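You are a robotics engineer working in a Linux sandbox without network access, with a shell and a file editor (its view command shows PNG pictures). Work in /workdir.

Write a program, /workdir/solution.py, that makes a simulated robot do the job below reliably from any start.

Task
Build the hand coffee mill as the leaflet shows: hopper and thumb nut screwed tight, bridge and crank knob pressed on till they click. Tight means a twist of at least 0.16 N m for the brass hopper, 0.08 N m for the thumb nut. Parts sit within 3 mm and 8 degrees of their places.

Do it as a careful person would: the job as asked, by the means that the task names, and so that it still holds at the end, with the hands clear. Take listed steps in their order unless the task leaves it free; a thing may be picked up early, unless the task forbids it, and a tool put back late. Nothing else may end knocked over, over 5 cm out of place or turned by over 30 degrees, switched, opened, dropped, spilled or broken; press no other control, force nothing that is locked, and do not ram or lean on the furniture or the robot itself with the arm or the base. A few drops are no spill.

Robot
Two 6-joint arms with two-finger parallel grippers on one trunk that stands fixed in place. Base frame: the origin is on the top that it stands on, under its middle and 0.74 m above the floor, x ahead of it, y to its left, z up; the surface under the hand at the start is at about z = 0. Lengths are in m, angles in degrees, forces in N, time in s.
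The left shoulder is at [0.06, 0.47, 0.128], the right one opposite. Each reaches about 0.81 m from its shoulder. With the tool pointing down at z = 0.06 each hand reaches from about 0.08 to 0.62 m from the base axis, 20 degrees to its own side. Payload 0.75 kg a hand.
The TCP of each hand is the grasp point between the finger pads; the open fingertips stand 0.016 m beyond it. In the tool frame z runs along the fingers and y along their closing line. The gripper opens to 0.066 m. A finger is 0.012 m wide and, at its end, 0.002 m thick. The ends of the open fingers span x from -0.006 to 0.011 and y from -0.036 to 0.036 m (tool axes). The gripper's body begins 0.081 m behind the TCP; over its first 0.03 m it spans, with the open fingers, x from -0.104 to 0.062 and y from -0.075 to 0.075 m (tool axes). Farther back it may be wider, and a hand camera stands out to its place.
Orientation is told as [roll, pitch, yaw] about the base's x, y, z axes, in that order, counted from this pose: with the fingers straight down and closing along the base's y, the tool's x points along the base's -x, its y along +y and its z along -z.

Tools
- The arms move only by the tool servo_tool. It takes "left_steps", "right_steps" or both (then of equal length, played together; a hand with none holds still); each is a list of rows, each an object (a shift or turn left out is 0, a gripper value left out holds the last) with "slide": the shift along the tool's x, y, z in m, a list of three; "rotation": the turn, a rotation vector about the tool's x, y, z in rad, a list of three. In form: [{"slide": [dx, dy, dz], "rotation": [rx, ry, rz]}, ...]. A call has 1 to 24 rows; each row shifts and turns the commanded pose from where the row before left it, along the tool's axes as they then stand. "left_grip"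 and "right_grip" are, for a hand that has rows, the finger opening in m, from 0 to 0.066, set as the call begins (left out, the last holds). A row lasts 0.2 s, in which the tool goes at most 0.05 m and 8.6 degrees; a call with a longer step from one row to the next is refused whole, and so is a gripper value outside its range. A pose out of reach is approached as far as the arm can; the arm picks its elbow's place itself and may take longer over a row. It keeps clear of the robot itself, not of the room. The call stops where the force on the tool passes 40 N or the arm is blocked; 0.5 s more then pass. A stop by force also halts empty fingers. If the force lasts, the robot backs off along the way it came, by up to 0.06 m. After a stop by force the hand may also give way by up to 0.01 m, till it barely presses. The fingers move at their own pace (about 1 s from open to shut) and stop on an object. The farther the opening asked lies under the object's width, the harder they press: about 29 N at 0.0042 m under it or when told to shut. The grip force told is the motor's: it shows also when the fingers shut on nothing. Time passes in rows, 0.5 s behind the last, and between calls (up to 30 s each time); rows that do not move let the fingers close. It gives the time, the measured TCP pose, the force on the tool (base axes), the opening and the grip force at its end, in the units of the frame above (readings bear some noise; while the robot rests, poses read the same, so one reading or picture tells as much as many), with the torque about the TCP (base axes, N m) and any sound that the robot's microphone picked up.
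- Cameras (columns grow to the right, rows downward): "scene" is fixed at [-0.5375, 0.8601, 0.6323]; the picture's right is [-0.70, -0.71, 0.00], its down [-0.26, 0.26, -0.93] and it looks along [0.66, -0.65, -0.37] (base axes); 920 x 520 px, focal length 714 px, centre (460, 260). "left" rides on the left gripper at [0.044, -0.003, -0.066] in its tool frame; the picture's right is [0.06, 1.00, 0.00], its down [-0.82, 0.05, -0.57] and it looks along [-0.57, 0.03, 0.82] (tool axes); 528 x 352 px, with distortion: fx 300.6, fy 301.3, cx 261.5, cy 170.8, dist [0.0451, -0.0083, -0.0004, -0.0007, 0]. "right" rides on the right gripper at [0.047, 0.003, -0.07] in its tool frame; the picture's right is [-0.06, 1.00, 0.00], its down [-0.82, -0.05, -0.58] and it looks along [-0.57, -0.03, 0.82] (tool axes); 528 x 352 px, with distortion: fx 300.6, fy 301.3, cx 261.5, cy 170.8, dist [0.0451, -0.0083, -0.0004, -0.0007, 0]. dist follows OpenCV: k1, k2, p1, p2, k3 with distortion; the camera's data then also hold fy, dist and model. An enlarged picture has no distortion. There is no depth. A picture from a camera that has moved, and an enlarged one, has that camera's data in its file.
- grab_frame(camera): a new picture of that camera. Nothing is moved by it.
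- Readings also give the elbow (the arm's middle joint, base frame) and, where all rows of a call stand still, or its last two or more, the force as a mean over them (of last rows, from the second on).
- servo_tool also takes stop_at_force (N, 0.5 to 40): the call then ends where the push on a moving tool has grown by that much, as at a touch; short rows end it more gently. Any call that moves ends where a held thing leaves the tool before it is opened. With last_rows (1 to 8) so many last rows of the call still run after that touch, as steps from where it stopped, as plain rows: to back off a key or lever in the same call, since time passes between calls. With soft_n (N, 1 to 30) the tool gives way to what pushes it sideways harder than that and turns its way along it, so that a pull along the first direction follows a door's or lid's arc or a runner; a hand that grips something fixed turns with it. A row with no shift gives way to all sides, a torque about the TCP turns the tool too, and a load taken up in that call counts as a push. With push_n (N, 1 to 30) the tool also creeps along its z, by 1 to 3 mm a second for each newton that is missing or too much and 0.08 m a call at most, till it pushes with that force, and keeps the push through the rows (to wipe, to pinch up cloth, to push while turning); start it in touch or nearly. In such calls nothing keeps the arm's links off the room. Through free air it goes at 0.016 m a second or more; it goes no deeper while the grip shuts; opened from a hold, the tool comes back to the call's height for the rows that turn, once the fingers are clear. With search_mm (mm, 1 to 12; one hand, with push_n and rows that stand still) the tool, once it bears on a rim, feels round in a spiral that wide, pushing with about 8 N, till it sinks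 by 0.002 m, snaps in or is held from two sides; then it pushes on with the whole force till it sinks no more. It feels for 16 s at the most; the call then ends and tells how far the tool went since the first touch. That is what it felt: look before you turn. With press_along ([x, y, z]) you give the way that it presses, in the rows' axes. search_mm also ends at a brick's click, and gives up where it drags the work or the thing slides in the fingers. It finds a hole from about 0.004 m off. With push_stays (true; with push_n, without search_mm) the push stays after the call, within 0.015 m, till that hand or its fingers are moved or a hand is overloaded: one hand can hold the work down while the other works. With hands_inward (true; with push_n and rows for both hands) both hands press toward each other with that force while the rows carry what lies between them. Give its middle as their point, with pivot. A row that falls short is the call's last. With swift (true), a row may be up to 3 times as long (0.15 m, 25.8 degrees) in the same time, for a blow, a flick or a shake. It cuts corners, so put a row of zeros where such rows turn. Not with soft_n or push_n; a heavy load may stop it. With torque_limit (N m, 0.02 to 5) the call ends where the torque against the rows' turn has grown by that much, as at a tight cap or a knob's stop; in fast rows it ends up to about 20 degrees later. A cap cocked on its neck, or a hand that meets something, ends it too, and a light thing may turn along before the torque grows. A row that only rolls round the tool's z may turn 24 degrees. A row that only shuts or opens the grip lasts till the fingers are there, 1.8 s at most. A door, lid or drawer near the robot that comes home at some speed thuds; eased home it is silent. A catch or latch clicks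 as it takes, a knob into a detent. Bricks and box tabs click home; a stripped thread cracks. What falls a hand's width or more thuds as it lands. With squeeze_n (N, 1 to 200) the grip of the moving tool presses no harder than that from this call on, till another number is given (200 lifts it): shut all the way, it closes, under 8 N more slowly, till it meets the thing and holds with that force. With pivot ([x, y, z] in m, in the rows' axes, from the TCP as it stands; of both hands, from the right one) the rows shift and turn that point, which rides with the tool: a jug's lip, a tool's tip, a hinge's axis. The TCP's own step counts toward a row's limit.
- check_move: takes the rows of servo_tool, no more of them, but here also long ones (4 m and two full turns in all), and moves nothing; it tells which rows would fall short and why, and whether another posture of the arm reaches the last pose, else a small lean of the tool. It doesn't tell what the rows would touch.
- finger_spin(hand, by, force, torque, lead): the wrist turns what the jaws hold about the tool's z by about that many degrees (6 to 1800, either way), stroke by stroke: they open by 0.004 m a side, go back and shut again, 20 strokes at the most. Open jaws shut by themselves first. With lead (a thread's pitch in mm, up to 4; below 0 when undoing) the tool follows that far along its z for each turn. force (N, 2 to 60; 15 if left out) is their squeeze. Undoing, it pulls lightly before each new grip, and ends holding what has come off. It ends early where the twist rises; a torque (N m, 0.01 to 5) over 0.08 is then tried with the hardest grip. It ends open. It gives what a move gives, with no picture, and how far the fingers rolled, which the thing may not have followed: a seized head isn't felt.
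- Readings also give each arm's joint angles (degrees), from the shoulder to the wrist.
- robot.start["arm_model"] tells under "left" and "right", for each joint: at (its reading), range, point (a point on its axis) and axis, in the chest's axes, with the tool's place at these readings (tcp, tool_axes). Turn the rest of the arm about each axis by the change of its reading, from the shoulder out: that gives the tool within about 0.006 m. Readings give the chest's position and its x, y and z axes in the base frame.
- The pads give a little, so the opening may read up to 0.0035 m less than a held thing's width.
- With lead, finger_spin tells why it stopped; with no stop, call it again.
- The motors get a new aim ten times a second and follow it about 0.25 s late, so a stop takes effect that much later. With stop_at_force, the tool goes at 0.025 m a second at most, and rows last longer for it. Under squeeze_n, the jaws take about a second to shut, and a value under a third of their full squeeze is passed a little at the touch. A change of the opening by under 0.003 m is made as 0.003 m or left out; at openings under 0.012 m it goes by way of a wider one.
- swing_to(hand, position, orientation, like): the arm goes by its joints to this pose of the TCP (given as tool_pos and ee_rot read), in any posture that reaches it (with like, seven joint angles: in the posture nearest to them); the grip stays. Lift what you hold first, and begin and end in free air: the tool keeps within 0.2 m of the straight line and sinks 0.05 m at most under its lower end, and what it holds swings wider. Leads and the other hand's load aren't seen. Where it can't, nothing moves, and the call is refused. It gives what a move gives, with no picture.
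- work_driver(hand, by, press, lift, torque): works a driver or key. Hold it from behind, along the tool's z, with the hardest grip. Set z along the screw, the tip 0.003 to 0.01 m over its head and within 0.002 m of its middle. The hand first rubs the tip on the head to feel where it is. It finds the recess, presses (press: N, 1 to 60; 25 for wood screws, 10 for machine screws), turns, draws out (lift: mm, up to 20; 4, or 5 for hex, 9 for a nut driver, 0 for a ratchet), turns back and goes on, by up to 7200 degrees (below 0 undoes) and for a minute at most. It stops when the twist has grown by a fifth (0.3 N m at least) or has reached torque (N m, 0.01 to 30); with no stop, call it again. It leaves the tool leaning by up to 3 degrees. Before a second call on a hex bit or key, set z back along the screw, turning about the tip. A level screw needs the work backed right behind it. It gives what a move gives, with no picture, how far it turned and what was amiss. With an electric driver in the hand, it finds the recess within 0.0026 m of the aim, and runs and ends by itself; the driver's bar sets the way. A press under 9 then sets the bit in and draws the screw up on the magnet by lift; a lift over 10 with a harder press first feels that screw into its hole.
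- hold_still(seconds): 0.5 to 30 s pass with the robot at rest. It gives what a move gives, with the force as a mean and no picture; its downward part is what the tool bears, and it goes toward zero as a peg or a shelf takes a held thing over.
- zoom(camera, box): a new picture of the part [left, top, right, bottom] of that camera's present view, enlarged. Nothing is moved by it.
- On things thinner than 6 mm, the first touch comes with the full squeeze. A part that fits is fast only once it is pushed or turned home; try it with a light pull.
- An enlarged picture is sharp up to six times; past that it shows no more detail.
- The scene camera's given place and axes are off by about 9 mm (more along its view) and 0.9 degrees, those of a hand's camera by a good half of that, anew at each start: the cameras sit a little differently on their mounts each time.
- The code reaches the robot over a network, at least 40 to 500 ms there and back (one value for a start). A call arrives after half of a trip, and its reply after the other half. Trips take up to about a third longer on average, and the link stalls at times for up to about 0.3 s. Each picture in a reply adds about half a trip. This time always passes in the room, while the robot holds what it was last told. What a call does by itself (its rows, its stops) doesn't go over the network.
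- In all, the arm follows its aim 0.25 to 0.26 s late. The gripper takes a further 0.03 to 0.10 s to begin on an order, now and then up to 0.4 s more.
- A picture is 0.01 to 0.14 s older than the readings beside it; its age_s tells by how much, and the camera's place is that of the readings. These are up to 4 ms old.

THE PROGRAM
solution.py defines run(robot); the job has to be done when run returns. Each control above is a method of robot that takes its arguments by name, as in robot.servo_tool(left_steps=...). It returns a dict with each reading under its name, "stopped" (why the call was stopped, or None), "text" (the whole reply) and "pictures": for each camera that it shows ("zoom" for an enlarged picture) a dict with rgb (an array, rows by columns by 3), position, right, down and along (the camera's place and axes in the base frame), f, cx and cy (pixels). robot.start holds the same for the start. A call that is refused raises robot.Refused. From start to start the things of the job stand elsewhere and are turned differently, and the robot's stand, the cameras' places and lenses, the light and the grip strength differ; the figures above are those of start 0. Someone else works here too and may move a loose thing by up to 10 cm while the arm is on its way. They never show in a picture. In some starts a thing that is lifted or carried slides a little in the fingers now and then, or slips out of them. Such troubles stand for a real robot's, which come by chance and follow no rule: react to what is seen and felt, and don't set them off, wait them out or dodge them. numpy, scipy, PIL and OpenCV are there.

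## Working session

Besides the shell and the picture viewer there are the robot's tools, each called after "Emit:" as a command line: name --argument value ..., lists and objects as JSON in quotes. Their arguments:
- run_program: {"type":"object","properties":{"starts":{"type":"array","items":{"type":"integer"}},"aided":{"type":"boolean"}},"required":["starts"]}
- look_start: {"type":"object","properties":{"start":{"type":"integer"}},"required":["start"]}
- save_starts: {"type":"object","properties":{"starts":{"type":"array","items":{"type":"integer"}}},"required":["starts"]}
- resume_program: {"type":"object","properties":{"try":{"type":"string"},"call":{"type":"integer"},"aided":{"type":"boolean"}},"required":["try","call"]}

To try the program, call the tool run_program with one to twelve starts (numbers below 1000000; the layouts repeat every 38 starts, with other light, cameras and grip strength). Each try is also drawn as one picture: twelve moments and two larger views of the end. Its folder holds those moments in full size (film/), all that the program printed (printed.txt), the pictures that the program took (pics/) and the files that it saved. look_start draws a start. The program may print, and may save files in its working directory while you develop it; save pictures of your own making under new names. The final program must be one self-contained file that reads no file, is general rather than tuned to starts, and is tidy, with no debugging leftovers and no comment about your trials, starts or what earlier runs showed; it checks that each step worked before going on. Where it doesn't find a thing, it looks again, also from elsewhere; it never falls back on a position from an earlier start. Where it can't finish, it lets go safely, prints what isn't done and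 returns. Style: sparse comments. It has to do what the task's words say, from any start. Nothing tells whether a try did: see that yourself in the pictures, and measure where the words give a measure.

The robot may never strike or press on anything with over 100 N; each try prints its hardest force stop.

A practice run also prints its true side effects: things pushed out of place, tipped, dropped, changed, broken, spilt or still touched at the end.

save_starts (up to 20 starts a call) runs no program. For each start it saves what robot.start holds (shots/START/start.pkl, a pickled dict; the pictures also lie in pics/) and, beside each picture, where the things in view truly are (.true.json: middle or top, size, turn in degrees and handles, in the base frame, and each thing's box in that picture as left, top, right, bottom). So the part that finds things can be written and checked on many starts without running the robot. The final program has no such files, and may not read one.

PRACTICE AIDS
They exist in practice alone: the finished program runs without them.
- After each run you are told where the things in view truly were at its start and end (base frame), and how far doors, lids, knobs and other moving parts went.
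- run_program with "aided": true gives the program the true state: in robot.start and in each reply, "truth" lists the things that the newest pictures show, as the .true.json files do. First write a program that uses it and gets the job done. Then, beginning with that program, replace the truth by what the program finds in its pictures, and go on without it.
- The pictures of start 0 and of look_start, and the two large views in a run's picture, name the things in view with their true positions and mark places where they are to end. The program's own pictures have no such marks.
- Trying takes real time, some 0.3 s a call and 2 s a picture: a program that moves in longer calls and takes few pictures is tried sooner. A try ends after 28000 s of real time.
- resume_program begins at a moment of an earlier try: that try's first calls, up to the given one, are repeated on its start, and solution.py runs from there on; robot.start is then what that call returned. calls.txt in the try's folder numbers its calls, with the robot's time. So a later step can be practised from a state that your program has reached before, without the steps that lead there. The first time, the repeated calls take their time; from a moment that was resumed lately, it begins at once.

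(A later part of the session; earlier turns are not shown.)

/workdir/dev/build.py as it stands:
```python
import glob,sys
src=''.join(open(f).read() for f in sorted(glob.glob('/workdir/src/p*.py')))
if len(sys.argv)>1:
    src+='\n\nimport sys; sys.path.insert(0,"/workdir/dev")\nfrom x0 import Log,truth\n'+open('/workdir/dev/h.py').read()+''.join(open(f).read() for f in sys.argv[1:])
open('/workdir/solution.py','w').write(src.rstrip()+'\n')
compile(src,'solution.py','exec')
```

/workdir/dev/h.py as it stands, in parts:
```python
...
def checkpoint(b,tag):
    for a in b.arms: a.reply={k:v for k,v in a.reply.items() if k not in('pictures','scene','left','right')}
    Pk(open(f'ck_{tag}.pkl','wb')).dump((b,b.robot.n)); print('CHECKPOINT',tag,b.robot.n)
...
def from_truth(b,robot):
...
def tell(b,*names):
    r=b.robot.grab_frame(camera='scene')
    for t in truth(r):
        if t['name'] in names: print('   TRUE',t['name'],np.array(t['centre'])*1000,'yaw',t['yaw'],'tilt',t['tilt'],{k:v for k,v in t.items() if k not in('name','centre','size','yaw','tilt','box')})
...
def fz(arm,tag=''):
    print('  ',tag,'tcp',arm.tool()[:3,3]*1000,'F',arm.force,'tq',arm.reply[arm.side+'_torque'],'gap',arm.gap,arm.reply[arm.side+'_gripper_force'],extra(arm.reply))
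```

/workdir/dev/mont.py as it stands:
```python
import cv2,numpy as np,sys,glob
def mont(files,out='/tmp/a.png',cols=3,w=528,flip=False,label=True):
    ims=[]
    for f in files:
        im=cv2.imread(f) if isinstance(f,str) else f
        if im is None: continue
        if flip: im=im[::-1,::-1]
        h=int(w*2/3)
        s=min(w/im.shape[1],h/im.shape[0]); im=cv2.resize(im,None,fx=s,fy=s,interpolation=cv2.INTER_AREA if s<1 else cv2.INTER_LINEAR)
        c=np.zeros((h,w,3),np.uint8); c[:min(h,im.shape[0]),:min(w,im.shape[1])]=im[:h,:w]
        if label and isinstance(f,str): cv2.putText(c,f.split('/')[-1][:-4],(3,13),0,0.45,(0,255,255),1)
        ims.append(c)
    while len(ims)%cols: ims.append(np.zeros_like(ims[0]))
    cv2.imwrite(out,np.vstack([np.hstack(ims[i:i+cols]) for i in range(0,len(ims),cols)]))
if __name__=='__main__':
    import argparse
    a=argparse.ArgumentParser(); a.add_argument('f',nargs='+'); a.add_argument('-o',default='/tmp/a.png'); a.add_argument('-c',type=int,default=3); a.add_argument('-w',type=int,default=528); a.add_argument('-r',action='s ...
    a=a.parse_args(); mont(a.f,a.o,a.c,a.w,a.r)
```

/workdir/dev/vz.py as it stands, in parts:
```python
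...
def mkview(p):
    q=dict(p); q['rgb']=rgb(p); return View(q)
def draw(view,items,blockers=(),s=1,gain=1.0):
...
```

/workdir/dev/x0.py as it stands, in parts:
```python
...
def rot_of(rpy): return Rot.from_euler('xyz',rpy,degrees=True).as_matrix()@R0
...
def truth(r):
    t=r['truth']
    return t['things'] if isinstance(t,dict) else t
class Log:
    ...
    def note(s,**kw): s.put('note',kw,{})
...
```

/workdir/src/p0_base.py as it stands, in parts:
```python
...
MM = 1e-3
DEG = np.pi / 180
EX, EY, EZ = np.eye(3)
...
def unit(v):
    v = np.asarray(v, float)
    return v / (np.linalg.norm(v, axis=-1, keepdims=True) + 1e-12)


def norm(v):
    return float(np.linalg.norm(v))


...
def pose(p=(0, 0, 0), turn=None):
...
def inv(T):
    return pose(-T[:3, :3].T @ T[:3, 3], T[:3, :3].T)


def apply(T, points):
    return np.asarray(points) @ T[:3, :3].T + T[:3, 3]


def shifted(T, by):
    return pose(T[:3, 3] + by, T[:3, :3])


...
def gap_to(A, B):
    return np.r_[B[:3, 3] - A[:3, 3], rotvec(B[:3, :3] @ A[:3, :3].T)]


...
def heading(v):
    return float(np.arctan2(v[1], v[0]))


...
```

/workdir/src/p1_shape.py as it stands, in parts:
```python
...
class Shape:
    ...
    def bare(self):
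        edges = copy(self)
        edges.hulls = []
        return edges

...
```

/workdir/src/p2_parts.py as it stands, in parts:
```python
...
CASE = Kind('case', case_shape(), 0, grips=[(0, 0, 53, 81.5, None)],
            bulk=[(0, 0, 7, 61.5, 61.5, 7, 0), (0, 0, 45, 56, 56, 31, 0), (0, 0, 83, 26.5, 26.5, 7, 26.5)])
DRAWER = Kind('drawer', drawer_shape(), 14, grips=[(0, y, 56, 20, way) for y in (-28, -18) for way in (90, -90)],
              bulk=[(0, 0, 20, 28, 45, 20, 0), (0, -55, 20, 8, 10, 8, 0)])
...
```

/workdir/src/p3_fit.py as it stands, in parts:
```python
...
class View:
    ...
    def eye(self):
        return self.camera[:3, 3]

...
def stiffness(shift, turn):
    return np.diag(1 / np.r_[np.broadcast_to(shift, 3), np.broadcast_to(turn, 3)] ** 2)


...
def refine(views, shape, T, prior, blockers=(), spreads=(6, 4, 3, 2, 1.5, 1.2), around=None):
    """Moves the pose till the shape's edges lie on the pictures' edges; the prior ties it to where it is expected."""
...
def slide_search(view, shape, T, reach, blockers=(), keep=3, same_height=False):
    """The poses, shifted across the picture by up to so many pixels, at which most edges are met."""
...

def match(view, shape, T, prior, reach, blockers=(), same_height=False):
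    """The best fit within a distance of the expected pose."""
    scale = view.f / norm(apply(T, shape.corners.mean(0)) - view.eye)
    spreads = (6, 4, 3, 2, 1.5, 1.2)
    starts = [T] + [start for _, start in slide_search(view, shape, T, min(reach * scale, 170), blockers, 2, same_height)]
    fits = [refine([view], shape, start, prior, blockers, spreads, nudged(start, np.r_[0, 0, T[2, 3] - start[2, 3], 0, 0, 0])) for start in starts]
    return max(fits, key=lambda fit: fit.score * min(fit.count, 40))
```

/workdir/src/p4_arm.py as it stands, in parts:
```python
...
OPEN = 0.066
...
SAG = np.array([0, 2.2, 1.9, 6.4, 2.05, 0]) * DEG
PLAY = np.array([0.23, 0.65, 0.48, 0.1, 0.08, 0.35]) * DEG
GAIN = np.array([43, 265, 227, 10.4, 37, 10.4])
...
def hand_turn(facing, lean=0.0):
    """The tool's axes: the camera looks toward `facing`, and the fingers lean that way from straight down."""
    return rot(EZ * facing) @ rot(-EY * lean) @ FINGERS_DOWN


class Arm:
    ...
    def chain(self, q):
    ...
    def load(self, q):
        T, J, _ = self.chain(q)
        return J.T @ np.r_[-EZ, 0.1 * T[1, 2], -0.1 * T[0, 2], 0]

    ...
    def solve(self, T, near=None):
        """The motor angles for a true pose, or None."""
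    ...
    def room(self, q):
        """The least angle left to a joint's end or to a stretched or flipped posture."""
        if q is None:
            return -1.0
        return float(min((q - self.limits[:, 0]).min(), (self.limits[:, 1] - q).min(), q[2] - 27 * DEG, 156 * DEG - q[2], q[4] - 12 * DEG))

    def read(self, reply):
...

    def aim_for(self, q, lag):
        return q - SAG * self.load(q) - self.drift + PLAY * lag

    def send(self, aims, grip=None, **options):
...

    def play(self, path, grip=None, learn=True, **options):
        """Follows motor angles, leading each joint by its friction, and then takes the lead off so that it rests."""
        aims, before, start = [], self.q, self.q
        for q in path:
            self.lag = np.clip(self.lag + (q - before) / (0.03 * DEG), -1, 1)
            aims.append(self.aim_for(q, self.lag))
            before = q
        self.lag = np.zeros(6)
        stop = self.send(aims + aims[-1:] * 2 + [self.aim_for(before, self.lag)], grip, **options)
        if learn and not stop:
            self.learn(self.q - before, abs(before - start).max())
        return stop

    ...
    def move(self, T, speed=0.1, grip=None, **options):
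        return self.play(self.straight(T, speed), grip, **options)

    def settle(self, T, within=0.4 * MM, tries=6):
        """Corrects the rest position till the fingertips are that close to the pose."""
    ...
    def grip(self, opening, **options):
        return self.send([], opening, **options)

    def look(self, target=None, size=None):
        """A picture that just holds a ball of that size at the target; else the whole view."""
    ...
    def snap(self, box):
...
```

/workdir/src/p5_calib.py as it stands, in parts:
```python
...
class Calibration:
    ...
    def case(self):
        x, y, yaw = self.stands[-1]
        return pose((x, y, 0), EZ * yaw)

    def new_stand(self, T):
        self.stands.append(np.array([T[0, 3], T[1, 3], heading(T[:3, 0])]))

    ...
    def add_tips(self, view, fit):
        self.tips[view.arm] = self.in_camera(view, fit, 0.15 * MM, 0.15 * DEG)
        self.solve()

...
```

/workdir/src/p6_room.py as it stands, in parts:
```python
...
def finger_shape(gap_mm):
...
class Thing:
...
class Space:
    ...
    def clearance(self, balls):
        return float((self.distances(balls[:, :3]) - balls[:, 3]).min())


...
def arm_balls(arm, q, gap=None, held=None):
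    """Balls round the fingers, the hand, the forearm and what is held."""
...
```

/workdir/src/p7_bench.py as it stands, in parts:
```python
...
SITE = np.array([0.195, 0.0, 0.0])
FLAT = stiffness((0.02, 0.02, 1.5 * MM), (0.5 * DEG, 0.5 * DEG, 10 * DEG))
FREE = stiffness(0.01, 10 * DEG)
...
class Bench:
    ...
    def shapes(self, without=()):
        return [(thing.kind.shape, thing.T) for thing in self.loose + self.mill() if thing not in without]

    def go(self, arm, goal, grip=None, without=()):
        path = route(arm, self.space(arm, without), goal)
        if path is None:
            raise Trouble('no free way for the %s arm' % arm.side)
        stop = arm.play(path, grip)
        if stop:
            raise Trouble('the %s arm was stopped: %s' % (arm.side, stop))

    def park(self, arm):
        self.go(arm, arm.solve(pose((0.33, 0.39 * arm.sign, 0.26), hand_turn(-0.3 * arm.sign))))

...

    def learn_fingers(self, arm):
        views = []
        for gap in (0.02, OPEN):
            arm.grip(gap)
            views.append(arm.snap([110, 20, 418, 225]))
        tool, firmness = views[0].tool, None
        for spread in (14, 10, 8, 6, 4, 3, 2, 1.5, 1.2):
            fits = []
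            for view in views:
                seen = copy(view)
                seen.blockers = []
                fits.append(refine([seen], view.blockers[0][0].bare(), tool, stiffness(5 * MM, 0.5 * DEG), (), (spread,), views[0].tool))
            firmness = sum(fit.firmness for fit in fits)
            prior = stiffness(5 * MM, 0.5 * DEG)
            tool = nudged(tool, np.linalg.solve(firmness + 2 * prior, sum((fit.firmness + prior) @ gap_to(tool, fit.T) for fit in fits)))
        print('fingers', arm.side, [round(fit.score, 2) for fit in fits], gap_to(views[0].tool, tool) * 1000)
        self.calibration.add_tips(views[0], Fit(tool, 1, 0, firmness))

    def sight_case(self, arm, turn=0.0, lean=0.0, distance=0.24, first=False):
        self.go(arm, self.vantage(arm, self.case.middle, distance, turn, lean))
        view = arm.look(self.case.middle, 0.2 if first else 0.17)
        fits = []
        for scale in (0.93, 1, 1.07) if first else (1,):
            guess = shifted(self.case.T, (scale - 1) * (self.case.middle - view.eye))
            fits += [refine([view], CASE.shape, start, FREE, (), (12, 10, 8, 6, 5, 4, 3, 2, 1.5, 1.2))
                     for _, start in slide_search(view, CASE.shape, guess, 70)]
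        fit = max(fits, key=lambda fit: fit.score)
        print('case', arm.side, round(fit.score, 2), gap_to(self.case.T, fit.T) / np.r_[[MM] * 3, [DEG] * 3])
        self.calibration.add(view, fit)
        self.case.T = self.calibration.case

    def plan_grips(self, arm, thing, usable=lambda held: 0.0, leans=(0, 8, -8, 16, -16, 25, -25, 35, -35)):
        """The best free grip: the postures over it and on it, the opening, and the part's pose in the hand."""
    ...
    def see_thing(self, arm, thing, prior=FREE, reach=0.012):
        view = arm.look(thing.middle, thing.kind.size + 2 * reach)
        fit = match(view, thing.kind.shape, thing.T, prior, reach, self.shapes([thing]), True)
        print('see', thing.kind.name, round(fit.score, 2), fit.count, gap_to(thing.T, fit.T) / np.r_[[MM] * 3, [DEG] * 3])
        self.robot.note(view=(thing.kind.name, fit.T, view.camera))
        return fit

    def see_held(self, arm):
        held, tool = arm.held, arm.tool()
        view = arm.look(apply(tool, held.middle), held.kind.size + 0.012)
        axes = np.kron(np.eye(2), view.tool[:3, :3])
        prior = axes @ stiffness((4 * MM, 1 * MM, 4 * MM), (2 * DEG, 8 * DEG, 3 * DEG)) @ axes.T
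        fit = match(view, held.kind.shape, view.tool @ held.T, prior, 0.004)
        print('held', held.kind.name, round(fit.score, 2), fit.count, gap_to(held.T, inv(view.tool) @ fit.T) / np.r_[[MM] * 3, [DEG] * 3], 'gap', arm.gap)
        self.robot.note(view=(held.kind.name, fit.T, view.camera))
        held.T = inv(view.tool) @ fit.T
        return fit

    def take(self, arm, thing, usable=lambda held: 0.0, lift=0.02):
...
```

View /workdir/runs/011_start14/film.png

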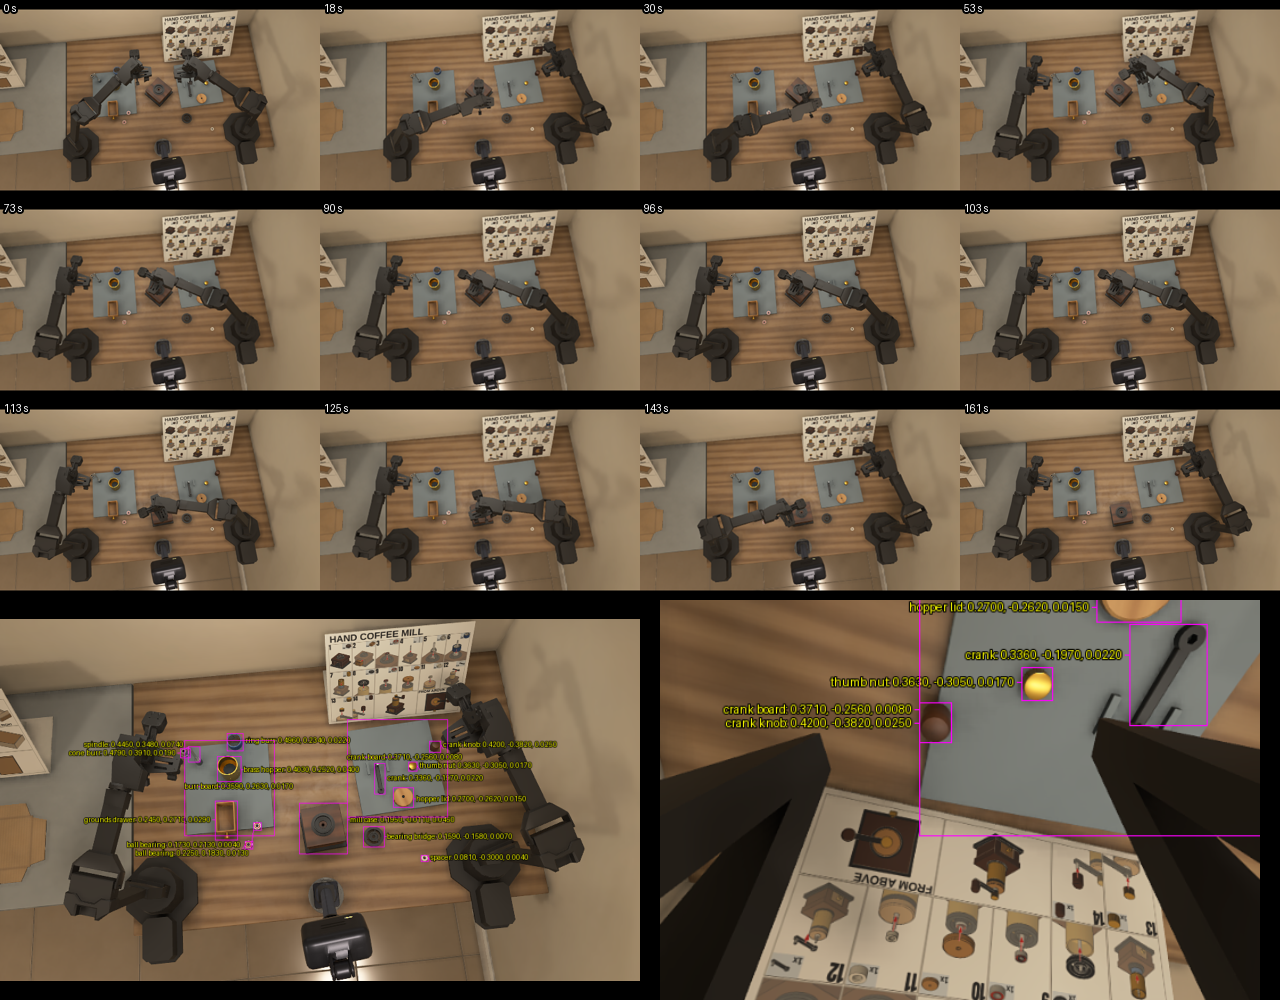

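```bash
cd /workdir/dev; cat > a25.py <<'E'
from vz import *
L=load(11); Z=[e for e in L if e[1]=='zoom'][:4]
st=L[0][3]; ims=[]
for e,gap,side in zip(Z,(20,66,20,66),('left','left','right','right')):
    v=mkview(e[3]['pictures']['zoom']); r=[x for x in L if x[0]==e[0]-1][0][3]
    T=pose(r[side+'_tool_pos'],rot_of(r[side+'_ee_rot'])); sh=finger_shape(r[side+'_finger_gap']*1000).bare()
    fits=[]
    for sc in (0.85,0.92,1,1.08,1.16):
        g=shifted(T,(sc-1)*(T[:3,3]-v.eye))
        for s,t in slide_search(v,sh,g,80,keep=2):
            fits.append(refine([v],sh,t,stiffness(6*MM,0.5*DEG),(),(10,8,6,4,3,2,1.5,1.2)))
    f=max(fits,key=lambda f:f.score); print(side,gap,np.array([f.score for f in fits]),gap_to(np.eye(4),inv(T)@f.T)/np.r_[[MM]*3,[DEG]*3])
    ims.append(draw(v,[(sh,T),(sh,f.T)],gain=1.8))
mont(ims,'/tmp/a.png',2,528,True)
E
python3 a25.py
```

```text
left 20 [0.97 0.56 0.97 0.26 0.98 0.35 0.97 0.35 0.97 0.97] [-0.5   7.64 -0.49  0.31  0.25 -0.02]
left 66 [0.46 0.46 0.62 0.6  0.98 0.28 0.52 0.98 0.47 0.32] [-0.59  7.65 -0.12  0.31  0.17 -0.01]
right 20 [0.97 0.42 0.97 0.42 0.97 0.97 0.97 0.97 0.97 0.53] [  4.7    1.8  -11.21  -0.02  -0.02  -0.05]
right 66 [0.97 0.38 0.97 0.97 0.43 0.47 0.44 0.42 0.42 0.41] [  4.82   1.62 -11.09  -0.07  -0.04   0.13]
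```

View /tmp/a.png

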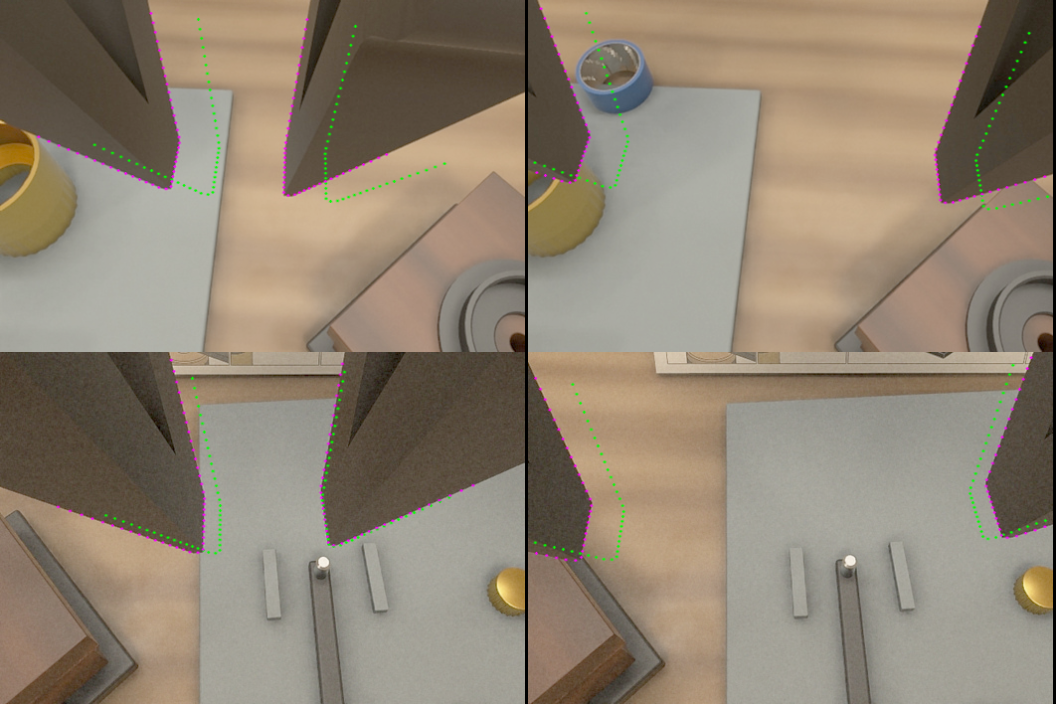

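```bash
cd /workdir; python3 - <<'E'
s=open('src/p7_bench.py').read()
a=s.index("    def learn_fingers"); b=s.index("    def sight_case")
s=s[:a]+'''    def learn_fingers(self, arm):
        for gap in (0.02, OPEN):
            arm.grip(gap)
            view = arm.snap([110, 20, 418, 225])
            fingers, view.blockers = view.blockers[0][0].bare(), []
            fit = match(view, fingers, view.tool, stiffness(6 * MM, 0.5 * DEG), 0.016, depths=(0.86, 0.93, 1, 1.07, 1.15))
            print('fingers', arm.side, round(fit.score, 2), gap_to(view.tool, fit.T) * 1000)
            self.calibration.add_tips(view, fit)

'''+s[b:]
a=s.index("        fits = []\n        for scale"); b=s.index("        print('case'")
s=s[:a]+'''        fit = match(view, CASE.shape, self.case.T, FREE, 0.03 if first else 0.015, depths=(0.93, 1, 1.07) if first else (1,))
'''+s[b:]
s=s.replace("prior, reach, self.shapes([thing]), True)","prior, reach, self.shapes([thing]))")
s=s.replace("prior, 0.004)\n","prior, 0.004, depths=(1,))\n")
s+='''
    def see_case(self, arm):
        view = arm.look(self.case.middle, 0.19)
        if arm.held:
            view.blockers.append((arm.held.kind.shape, view.tool @ arm.held.T))
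        fit = match(view, CASE.shape, self.case.T, FLAT, 0.008, self.shapes([self.case]))
        print('case', round(fit.score, 2), fit.count, gap_to(self.case.T, fit.T) / np.r_[[MM] * 3, [DEG] * 3])
        self.robot.note(view=('case', fit.T, view.camera))
        self.case.T = fit.T

    def plan_put(self, arm, held, target, rise, turns=None, without=()):
        """The cheapest turn about the target's axis in which the arm can lower the part onto it."""
        space, best = self.space(arm, without), (np.inf, None)
        for turn in np.arange(0, 360, 20) * DEG if turns is None else turns:
            tool = target @ pose(turn=EZ * turn) @ inv(held)
            low = arm.solve(tool)
            high = arm.solve(shifted(tool, rise), low) if arm.room(low) > 0 else None
            if arm.room(high) > 0:
                cost = abs(low[5]) / DEG / 40 + abs(low[3]) / DEG / 20 + max(14 - arm.room(high) / DEG, 0) / 2
                if cost < best[0] and min(space.clearance(arm_balls(arm, q, 0.03)) for q in (low, high)) > 0:
                    best = cost, turn
        return best
'''
open('src/p7_bench.py','w').write(s)

s=open('src/p3_fit.py').read()
a=s.index("def match(")
s=s[:a]+'''def match(view, shape, T, prior, reach, blockers=(), depths=None):
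    """The best fit within reach of the expected pose: at its height, or else at these shares of its distance."""
    ray = apply(T, shape.corners.mean(0)) - view.eye
    pixels = min(reach * view.f / norm(ray), 170)
    starts = [T] + [start for depth in depths or (1,)
                    for _, start in slide_search(view, shape, shifted(T, (depth - 1) * ray), pixels, blockers, 2, not depths)]
    fits = [refine([view], shape, start, prior, blockers, (10, 8, 6, 4, 3, 2, 1.5, 1.2)[0 if depths else 2:]) for start in starts]
    return max(fits, key=lambda fit: fit.score * min(fit.count, 40))
'''
open('src/p3_fit.py','w').write(s)

s=open('src/p1_shape.py').read()
open('src/p1_shape.py','w').write(s)

s=open('src/p4_arm.py').read()
s=s.replace('''    def aim_for(self, q, lag):
        return q - SAG * self.load(q) - self.drift + PLAY * lag
''','''    def aim_for(self, q, lag, force=None):
        """What to command for the motors to rest at q, pushing with a force."""
        push = 0 if force is None else self.chain(q)[1][:3].T @ force / GAIN
        return q - SAG * self.load(q) - self.drift + PLAY * lag + push
''')
s=s.replace("def play(self, path, grip=None, learn=True, **options):","def play(self, path, grip=None, learn=True, force=None, **options):")
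s=s.replace("aims.append(self.aim_for(q, self.lag))","aims.append(self.aim_for(q, self.lag, force))")
s=s.replace("[self.aim_for(before, self.lag)], grip","[self.aim_for(before, self.lag, force)], grip")
s=s.replace("        if learn and not stop:","        if learn and not stop and force is None:")
open('src/p4_arm.py','w').write(s)
E
cat > dev/t4.py <<'E'
def run(robot):
    robot=Log(robot); b=Bench(robot); from_truth(b,robot)
    for arm in b.arms: b.learn_fingers(arm)
    b.park(b.right)
    for arm in b.arms:
        for k,(turn,lean,d) in enumerate([(0,10,.26),(55,10,.25),(-50,5,.24),(90,25,.25),(0,35,.27)]):
            b.sight_case(arm,turn*DEG*arm.sign,lean*DEG,d,k==0)
        print(arm.errors[:6]/DEG,arm.errors[6:9]/MM,arm.errors[9:]/DEG)
        b.park(arm)
    arm=b.right; case=b.case; goal=pose(SITE,EZ*90*DEG)
    def usable(held): return 0 if arm.room(arm.solve(goal@inv(held)))>0.1 else np.inf
    over,on,opening,G=b.plan_grips(arm,case,usable)
    b.go(arm,over,opening)
    arm.settle(shifted(case.T@G,EZ*0.02),0.8*MM); arm.move(case.T@G,0.04); arm.settle(case.T@G,0.6*MM); fz(arm,'on')
    held=inv(arm.tool())@case.T
    arm.grip(0); fz(arm,'shut')
    for k in range(3):
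        g=gap_to(arm.tool()@held,goal); print('left to go',g/np.r_[[MM]*3,[DEG]*3])
        arm.move(goal@inv(held),0.06,force=EZ*5+3*unit(g[:3]*(1,1,0))); fz(arm,'drag'); tell(b,'mill case')
    arm.play([arm.q],learn=False); fz(arm,'relax')
    case.T=arm.tool()@held; case.T=pose(case.T[:3,3]*(1,1,0),EZ*heading(case.T[:3,0]))
    arm.grip(OPEN); arm.move(shifted(arm.tool(),EZ*0.04),0.05); tell(b,'mill case')
    b.calibration.new_stand(case.T)
    for arm in b.arms[::-1]:
        for k,(turn,lean,d) in enumerate([(0,5,.2),(60,0,.2),(-60,0,.2),(0,0,.26)]):
            b.sight_case(arm,turn*DEG*arm.sign,lean*DEG,d,k==0)
        print(arm.errors[:6]/DEG,arm.errors[6:9]/MM,arm.errors[9:]/DEG,b.calibration.stands)
        b.park(arm)
    checkpoint(b,'site')
    arm=b.left; th=[t for t in b.loose if t.kind is DRAWER][0]
    seat=lambda out,up=0:b.case.T@pose((0,-0.007-out,0.014+up))
    b.take(arm,th,lambda held:b.plan_put(arm,held,seat(0.1),EZ*0.02,[0])[0]+(0 if held[0,1]<0 else 20))
    tell(b,'grounds drawer')
    b.go(arm,arm.solve(seat(0.11,0.012)@inv(arm.held.T)))
    b.see_case(arm); b.see_held(arm)
    print(arm.settle(seat(0.095,0.001)@inv(arm.held.T),0.4*MM)); b.see_case(arm); b.see_held(arm)
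    print(arm.settle(seat(0.095,0.001)@inv(arm.held.T),0.4*MM)); fz(arm,'front');tell(b,'grounds drawer','mill case')
    checkpoint(b,'drawer')
    for out in (0.085,0.07,0.045):
        arm.move(seat(out,0.001)@inv(arm.held.T),0.03,learn=False); print(out,gap_to(seat(0),arm.tool()@arm.held.T)/np.r_[[MM]*3,[DEG]*3]); fz(arm); tell(b,'grounds drawer','mill case')
    arm.look(b.case.middle,0.2)
    arm.grip(OPEN); arm.held=None; arm.move(shifted(arm.tool(),EZ*0.05)); tell(b,'grounds drawer','mill case')
    P=lambda out,z:seat(out)@pose((0,-0.064-0.013,z+0.016),hand_turn(90*DEG))
    arm.move(P(0.06,0.06),grip=0.0); arm.move(P(0.06,0.012))
    for out in (0.03,0.01,0,-0.005,-0.01,-0.02):
        arm.move(P(out,0.012),0.03,learn=False); print(out); fz(arm); tell(b,'grounds drawer','mill case'); arm.look(b.case.middle,0.2)
    arm.move(P(0.03,0.012)); arm.move(P(0.03,0.1),grip=OPEN)
    b.built.append(Thing(DRAWER,pose((0,-0.007,0.014))))
    checkpoint(b,'drawer_done')
E
python3 dev/build.py dev/t4.py
```

```text
(no output)
```

Emit:
run_program --starts '[14]' --aided true

```text
start 14: the program ran to its end; ended at 238 s after 138 calls; force stops 0; side effects: none; picture: runs/012_start14/film.png
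truly, at the start (base frame, m): mill case middle [0.332, -0.009, 0.045], turned 43.0 degrees; grounds drawer middle [0.245, 0.271, 0.029], turned -90.0 degrees; ball bearing middle [0.173, 0.213, 0.004], turned 102.0 degrees; ball bearing middle [0.225, 0.183, 0.013], turned -171.0 degrees; spindle middle [0.445, 0.348, 0.074], turned -90.0 degrees; cone burr middle [0.479, 0.391, 0.019], turned 158.0 degrees; ring burr middle [0.496, 0.234, 0.022], turned 116.0 degrees; hopper lid middle [0.27, -0.262, 0.015], turned 105.0 degrees; spacer middle [0.081, -0.3, 0.004], turned -41.0 degrees; crank middle [0.336, -0.197, 0.022], turned 2.0 degrees; brass hopper middle [0.403, 0.252, 0.04], turned -73.0 degrees; bearing bridge middle [0.159, -0.158, 0.007], turned 100.0 degrees; thumb nut middle [0.363, -0.305, 0.017], turned 18.0 degrees; crank knob middle [0.42, -0.382, 0.025], turned 144.0 degrees; crank board middle [0.371, -0.256, 0.008], turned -87.0 degrees; burr board middle [0.359, 0.263, 0.017], turned -90.0 degrees
truly, at the end (base frame, m): mill case middle [0.132, -0.039, 0.045], turned 99.0 degrees; grounds drawer middle [0.242, 0.011, 0.02], turned 99.0 degrees; ball bearing middle [0.173, 0.213, 0.004], turned 102.0 degrees; ball bearing middle [0.225, 0.183, 0.013], turned -171.0 degrees; spindle middle [0.445, 0.348, 0.074], turned -90.0 degrees; cone burr middle [0.479, 0.391, 0.019], turned 158.0 degrees; ring burr middle [0.496, 0.234, 0.022], turned 116.0 degrees; hopper lid middle [0.27, -0.262, 0.015], turned 105.0 degrees; spacer middle [0.081, -0.3, 0.004], turned -41.0 degrees; crank middle [0.336, -0.197, 0.022], turned 2.0 degrees; brass hopper middle [0.403, 0.252, 0.04], turned -73.0 degrees; bearing bridge middle [0.159, -0.158, 0.007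], turned 100.0 degrees; thumb nut middle [0.363, -0.305, 0.017], turned 18.0 degrees; crank knob middle [0.42, -0.382, 0.025], turned 144.0 degrees; burr board middle [0.359, 0.263, 0.017], turned -90.0 degrees; crank board middle [0.371, -0.256, 0.008], turned -87.0 degrees
UE mill case [158. -31.  45.] yaw 93.0 tilt 0 {'foot_top_z': [0.0, 0.09]}
   TRUE grounds drawer [300.   7.  31.] yaw 92.0 tilt 1 {'foot_top_z': [0.01, 0.051]}
0.07 [70.11  2.78 -2.11  0.3   0.04  0.06]
    tcp [293.08   6.89  47.75] F [ 3.9 -7.6 -1.4] tq [0.05, 0.08, 0.03] gap 0.055 33.1 []
   TRUE mill case [158. -31.  45.] yaw 93.0 tilt 0 {'foot_top_z': [0.0, 0.09]}
   TRUE grounds drawer [285.   5.  31.] yaw 92.0 tilt 0 {'foot_top_z': [0.011, 0.051]}
0.045 [57.44  5.25 -0.86 -0.05 -0.3   1.18]
    tcp [280.17  10.09  49.14] F [ 7.5 -7.4 -1.4] tq [0.05, -0.02, -0.02] gap 0.055 32.9 []
   TRUE mill case [158. -31.  45.] yaw 93.0 tilt 0 {'foot_top_z': [0.0, 0.09]}
   TRUE grounds drawer [272.   8.  32.] yaw 93.0 tilt 0 {'foot_top_z': [0.012, 0.053]}
   TRUE mill case [158. -31.  45.] yaw 93.0 tilt 0 {'foot_top_z': [0.0, 0.09]}
   TRUE grounds drawer [273.   7.  20.] yaw 93.0 tilt 0 {'foot_top_z': [0.0, 0.04]}
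0.03
    tcp [322.09  14.23  42.13] F [ 9.3 -9.2  1.1] tq [0.13, -0.08, -0.01] gap 0.0 26.0 []
   TRUE mill case [158. -31.  45.] yaw 93.0 tilt 0 {'foot_top_z': [0.0, 0.09]}
   TRUE grounds drawer [273.   9.  22.] yaw 95.0 tilt 2 {'foot_top_z': [0.0, 0.044]}
0.01
    tcp [316.1   20.6   44.06] F [13.4 -4.5  1.4] tq [0.01, 0.09, 0.11] gap 0.0 25.5 []
   TRUE mill case [155. -31.  45.] yaw 96.0 tilt 0 {'foot_top_z': [0.0, 0.09]}
   TRUE grounds drawer [267.  14.  22.] yaw 96.0 tilt 2 {'foot_top_z': [0.0, 0.044]}
0
    tcp [310.92  23.73  43.99] F [11.6 -0.2  0.7] tq [0.05, -0.02, 0.05] gap 0.0 25.8 []
   TRUE mill case [151. -32.  45.] yaw 98.0 tilt 0 {'foot_top_z': [0.0, 0.09]}
   TRUE grounds drawer [262.  15.  22.] yaw 98.0 tilt 2 {'foot_top_z': [0.0, 0.044]}
-0.005
    tcp [306.45  24.72  41.83] F [10.8  2.8 -0.9] tq [-0.09, 0.02, 0.14] gap 0.0 26.5 []
   TRUE mill case [147. -33.  45.] yaw 98.0 tilt 0 {'foot_top_z': [0.0, 0.09]}
   TRUE grounds drawer [258.  16.  21.] yaw 98.0 tilt 1 {'foot_top_z': [0.0, 0.042]}
-0.01
    tcp [300.99  22.72  44.22] F [10.6  0.4  0.4] tq [0.05, -0.03, 0.09] gap 0.0 25.8 []
   TRUE mill case [142. -35.  45.] yaw 98.0 tilt 0 {'foot_top_z': [0.0, 0.09]}
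   TRUE grounds drawer [253.  13.  22.] yaw 98.0 tilt 2 {'foot_top_z': [0.0, 0.045]}
-0.02
    tcp [290.18  21.84  43.43] F [12.1 -0.2  0.2] tq [0.08, -0.03, 0.06] gap 0.0 25.6 []
   TRUE mill case [132. -39.  45.] yaw 99.0 tilt 0 {'foot_top_z': [0.0, 0.09]}
   TRUE grounds drawer [242.  12.  22.] yaw 99.0 tilt 2 {'foot_top_z': [0.0, 0.044]}
CHECKPOINT drawer_done 138
```

```bash
cd /workdir; cat runs/012_start14/printed.txt
```

```text
fingers left 0.98 [ 0.55  7.53  0.62 -5.16  4.52  0.44]
fingers left 0.98 [ 0.05  0.07 -0.33 -3.49  1.73 -2.8 ]
fingers right 0.97 [-4.62  1.79 11.28  0.46 -0.68  0.96]
fingers right 0.98 [-0.05 -0.06  0.1   0.28 -0.57 -2.9 ]
case left 0.78 [ 0.91 -2.69  2.06 -0.03 -1.26 -0.89]
case left 0.82 [ 0.31 -1.71 -0.37 -0.4   0.15 -0.13]
case left 0.79 [ 0.24 -0.09  0.24  0.13  0.15 -0.01]
case left 0.8 [ 0.04 -0.13 -0.3   0.01 -0.09 -0.05]
case left 0.8 [ 0.97 -0.25 -0.21 -0.1  -0.04  0.03]
[ 0.03 -0.2  -0.04  1.    1.07  0.55] [-7.82 -1.42 -0.44] [-0.36  0.21  0.17  0.29 -0.19 -0.19  0.18]
case right 0.82 [13.39  4.57  3.32  0.34 -1.74 -1.93]
case right 0.82 [ 0.03 -1.14 -1.39 -0.33  0.52  0.15]
case right 0.82 [-0.51  1.14  0.69 -0.1   0.25  0.15]
case right 0.83 [ 0.2   0.43  0.05 -0.09  0.08 -0.02]
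case right 0.83 [ 0.72 -0.07 -0.5   0.03 -0.42 -0.08]
[-0.4  -0.44  0.39  1.18  1.09 -2.23] [-1.85 -2.31 11.97] [ 0.11  0.37 -0.05  0.11  0.07 -0.3  -0.04]
   on tcp [329.52  -5.03  98.24] F [2.2 1.3 0.2] tq [0.06, 0.0, 0.06] gap 0.0659 0.1 []
   shut tcp [329.22  -5.33  98.26] F [-1.1 -2.5  1.2] tq [0.1, -0.16, 0.01] gap 0.0521 32.9 []
left to go [-132.42    8.83   -0.03    0.2    -0.04   47.07]
   drag tcp [190.66   4.97  97.67] F [ 5.6 -2.6 -3.9] tq [0.18, -0.37, 0.04] gap 0.0519 32.2 []
   TRUE mill case [195.   6.  45.] yaw 91.0 tilt 0 {'foot_top_z': [0.0, 0.09]}
left to go [ 5.84 -2.35  0.59 -0.44 -1.58  0.8 ]
   drag tcp [197.82   1.29  98.11] F [-6.2 -1.3 -2.9] tq [-0.04, 0.54, -0.14] gap 0.0519 32.5 []
   TRUE mill case [202.   4.  45.] yaw 91.0 tilt 0 {'foot_top_z': [0.0, 0.09]}
left to go [-7.48  3.27 -0.02  0.7   1.97 -0.36]
   drag tcp [191.54   4.48  98.58] F [ 4.7 -9.5 -5.3] tq [0.1, -0.28, -0.04] gap 0.0519 31.7 []
   TRUE mill case [195.   6.  45.] yaw 91.0 tilt 0 {'foot_top_z': [0.0, 0.09]}
   relax tcp [191.44   4.28  98.57] F [-0.5  2.2  0.5] tq [-0.11, -0.4, -0.06] gap 0.0518 31.8 []
   TRUE mill case [195.   6.  45.] yaw 91.0 tilt 0 {'foot_top_z': [0.0, 0.09]}
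case right 0.79 [1.42 4.52 0.1  0.04 0.12 2.51]
case right 0.86 [-0.4  -0.14  0.09  0.07 -0.14 -0.1 ]
case right 0.81 [-0.1   0.81 -0.1   0.08  0.07 -0.03]
case right 0.82 [-0.06 -0.4  -0.04  0.03  0.15  0.07]
[-0.45 -0.34  0.3   1.18  1.12 -2.36] [-1.77 -2.28 11.97] [ 0.11  0.35 -0.04  0.03  0.02 -0.2   0.14] [array([ 0.33, -0.01,  0.75]), array([0.19, 0.01, 1.6 ])]
case left 0.25 [-17.14 -33.06   5.58  -1.3    0.83   0.93]
case left 0.11 [-4.93 -8.   -0.31 -2.46  1.02  3.44]
case left 0.2 [ 8.27 -9.75  3.07 -1.57  1.04  1.09]
case left 0.13 [-8.85 -6.28 -4.08 -4.69  2.15  0.88]
[ 0.2  -1.55  1.27  0.89  0.88  1.05] [-7.87 -1.35 -0.45] [-0.29  0.22  0.16  1.56 -0.87  4.64 -1.97] [array([ 0.32, -0.01,  0.75]), array([0.19, 0.01, 1.61])]
CHECKPOINT site 72
see drawer 0.78 180 [-7.04  2.38 -2.31  0.05  0.3   0.01]
see drawer 0.63 170 [-0.91  0.5   1.78 -0.01  0.08  0.09]
at grip [ 0.21  0.69 -0.89]
held drawer 0.7 165 [ 0.16 -0.57 -0.8  -0.12 -0.2  -0.03] gap 0.055
   TRUE grounds drawer [245. 270.  50.] yaw -90.0 tilt 0 {'foot_top_z': [0.03, 0.07]}
case 0.25 32 [ 2.87  0.98 -0.08  0.03  0.03  0.25]
held drawer 0.65 163 [ 0.11 -0.21 -0.04  0.05 -0.01 -0.13] gap 0.055
0.0012363589684376483
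case 0.24 33 [ 0.79 -4.32 -0.17 -0.    0.01  0.04]
held drawer 0.64 163 [ 0.03 -0.01 -0.01  0.   -0.02 -0.04] gap 0.055
0.0005295952260036839
   front tcp [317.63   8.6   50.79] F [-4.1  7.5 -3.2] tq [-0.08, -0.04, -0.05] gap 0.055 32.8 []
   TRUE mill case [158. -31.  45.] yaw 93.0 tilt 0 {'foot_top_z': [0.0, 0.09]}
   TRUE grounds drawer [310.   7.  34.] yaw 92.0 tilt 0 {'foot_top_z': [0.014, 0.055]}
CHECKPOINT drawer 106
0.085 [85.13  3.95 -2.37  0.17  0.17 -0.05]
    tcp [308.18   8.09  47.42] F [-1.   1.2 -2.8] tq [-0.11, -0.02, -0.02] gap 0.055 32.8 []
   TRUE mill case [158. -31.  45.] yaw 93.0 tilt 0 {'foot_top_z': [0.0, 0.09]}
   TRUE grounds drawer [300.   7.  31.] yaw 92.0 tilt 1 {'foot_top_z': [0.01, 0.051]}
0.07 [70.11  2.78 -2.11  0.3   0.04  0.06]
    tcp [293.08   6.89  47.75] F [ 3.9 -7.6 -1.4] tq [0.05, 0.08, 0.03] gap 0.055 33.1 []
   TRUE mill case [158. -31.  45.] yaw 93.0 tilt 0 {'foot_top_z': [0.0, 0.09]}
   TRUE grounds drawer [285.   5.  31.] yaw 92.0 tilt 0 {'foot_top_z': [0.011, 0.051]}
0.045 [57.44  5.25 -0.86 -0.05 -0.3   1.18]
    tcp [280.17  10.09  49.14] F [ 7.5 -7.4 -1.4] tq [0.05, -0.02, -0.02] gap 0.055 32.9 []
   TRUE mill case [158. -31.  45.] yaw 93.0 tilt 0 {'foot_top_z': [0.0, 0.09]}
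   TRUE grounds drawer [272.   8.  32.] yaw 93.0 tilt 0 {'foot_top_z': [0.012, 0.053]}
   TRUE mill case [158. -31.  45.] yaw 93.0 tilt 0 {'foot_top_z': [0.0, 0.09]}
   TRUE grounds drawer [273.   7.  20.] yaw 93.0 tilt 0 {'foot_top_z': [0.0, 0.04]}
0.03
    tcp [322.09  14.23  42.13] F [ 9.3 -9.2  1.1] tq [0.13, -0.08, -0.01] gap 0.0 26.0 []
   TRUE mill case [158. -31.  45.] yaw 93.0 tilt 0 {'foot_top_z': [0.0, 0.09]}
   TRUE grounds drawer [273.   9.  22.] yaw 95.0 tilt 2 {'foot_top_z': [0.0, 0.044]}
0.01
    tcp [316.1   20.6   44.06] F [13.4 -4.5  1.4] tq [0.01, 0.09, 0.11] gap 0.0 25.5 []
   TRUE mill case [155. -31.  45.] yaw 96.0 tilt 0 {'foot_top_z': [0.0, 0.09]}
   TRUE grounds drawer [267.  14.  22.] yaw 96.0 tilt 2 {'foot_top_z': [0.0, 0.044]}
0
    tcp [310.92  23.73  43.99] F [11.6 -0.2  0.7] tq [0.05, -0.02, 0.05] gap 0.0 25.8 []
   TRUE mill case [151. -32.  45.] yaw 98.0 tilt 0 {'foot_top_z': [0.0, 0.09]}
   TRUE grounds drawer [262.  15.  22.] yaw 98.0 tilt 2 {'foot_top_z': [0.0, 0.044]}
-0.005
    tcp [306.45  24.72  41.83] F [10.8  2.8 -0.9] tq [-0.09, 0.02, 0.14] gap 0.0 26.5 []
   TRUE mill case [147. -33.  45.] yaw 98.0 tilt 0 {'foot_top_z': [0.0, 0.09]}
   TRUE grounds drawer [258.  16.  21.] yaw 98.0 tilt 1 {'foot_top_z': [0.0, 0.042]}
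-0.01
    tcp [300.99  22.72  44.22] F [10.6  0.4  0.4] tq [0.05, -0.03, 0.09] gap 0.0 25.8 []
   TRUE mill case [142. -35.  45.] yaw 98.0 tilt 0 {'foot_top_z': [0.0, 0.09]}
   TRUE grounds drawer [253.  13.  22.] yaw 98.0 tilt 2 {'foot_top_z': [0.0, 0.045]}
-0.02
    tcp [290.18  21.84  43.43] F [12.1 -0.2  0.2] tq [0.08, -0.03, 0.06] gap 0.0 25.6 []
   TRUE mill case [132. -39.  45.] yaw 99.0 tilt 0 {'foot_top_z': [0.0, 0.09]}
   TRUE grounds drawer [242.  12.  22.] yaw 99.0 tilt 2 {'foot_top_z': [0.0, 0.044]}
CHECKPOINT drawer_done 138
```

```bash
cd /workdir/dev; cat > a26.py <<'E'
from vz import *
L=load(12)
for n,name,kw,d in L:
    if 48<n<68:
        t=[t for t in truth(d) if t['name']=='mill case'] if d.get('truth') else []
        print(n,name,d.get('time'),[x['centre'] for x in t],d.get('left_tool_pos'),d.get('right_tool_pos'),d.get('left_ft_force'),d.get('right_ft_force'),len(kw.get('left_steps',kw.get('right_steps',[]))))
E
python3 a26.py
```

```text
49 servo_tool 96.5 [[0.195, 0.006, 0.045]] [0.3369, 0.3907, 0.2595] [0.1936, 0.0095, 0.0973] [0.5, -0.6, -1.1] [4.7, -9.5, -5.3] 5
50 grab_frame None [[0.195, 0.006, 0.045]] None None None None 0
51 servo_tool 98.2 [[0.195, 0.006, 0.045]] [0.3369, 0.3907, 0.2595] [0.1935, 0.0093, 0.0973] [-0.5, 0.2, 0.4] [-0.5, 2.2, 0.5] 4
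52 servo_tool 99.2 [[0.195, 0.006, 0.045]] [0.3369, 0.3907, 0.2595] [0.1931, 0.0094, 0.0971] [-0.4, -1.1, -0.4] [-1.0, -1.3, -0.9] 1
53 servo_tool 101.7 [[0.195, 0.006, 0.045]] [0.3369, 0.3907, 0.2595] [0.1943, 0.0109, 0.1361] [-0.2, 0.2, 0.7] [0.8, 0.9, -1.7] 9
54 grab_frame None [[0.195, 0.006, 0.045]] None None None None 0
55 servo_tool 104.6 [[0.195, 0.006, 0.045]] [0.337, 0.3907, 0.2595] [0.1666, -0.07, 0.1446] [-0.6, -0.8, 0.1] [1.7, 4.0, -0.8] 10
56 zoom None [[0.195, 0.006, 0.045]] None None None None 0
57 servo_tool 108.5 [[0.195, 0.006, 0.045]] [0.337, 0.3907, 0.2595] [0.14, 0.0004, 0.1607] [0.2, 0.7, 0.5] [-3.0, -10.6, -3.1] 14
58 zoom None [[0.195, 0.006, 0.045]] None None None None 0
59 servo_tool 114.2 [[0.195, 0.006, 0.045]] [0.337, 0.3907, 0.2595] [0.242, -0.0426, 0.148] [0.0, -0.2, 0.4] [1.2, 4.3, 0.2] 24
60 zoom None [[0.195, 0.006, 0.045]] None None None None 0
61 servo_tool 118.2 [[0.195, 0.006, 0.045]] [0.337, 0.3907, 0.2595] [0.1604, -0.0894, 0.1998] [0.1, 0.0, -1.1] [0.8, 2.7, 0.9] 15
62 zoom None [[0.195, 0.006, 0.045]] None None None None 0
63 servo_tool 122.2 [[0.195, 0.006, 0.045]] [0.337, 0.3907, 0.2595] [0.3338, -0.3912, 0.2616] [-0.1, 0.3, 0.6] [-4.2, -0.2, -3.4] 15
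64 servo_tool 126.1 [[0.158, -0.031, 0.045]] [0.1771, 0.0772, 0.1317] [0.334, -0.3911, 0.2618] [0.6, -5.4, 0.7] [-4.2, -1.3, -3.6] 16
65 zoom None [[0.158, -0.031, 0.045]] None None None None 0
66 servo_tool 129.9 [[0.158, -0.031, 0.045]] [0.1454, 0.0184, 0.1465] [0.3342, -0.391, 0.262] [-0.5, 0.3, -0.7] [-4.3, -0.4, -2.0] 14
67 zoom None [[0.158, -0.031, 0.045]] None None None None 0
```

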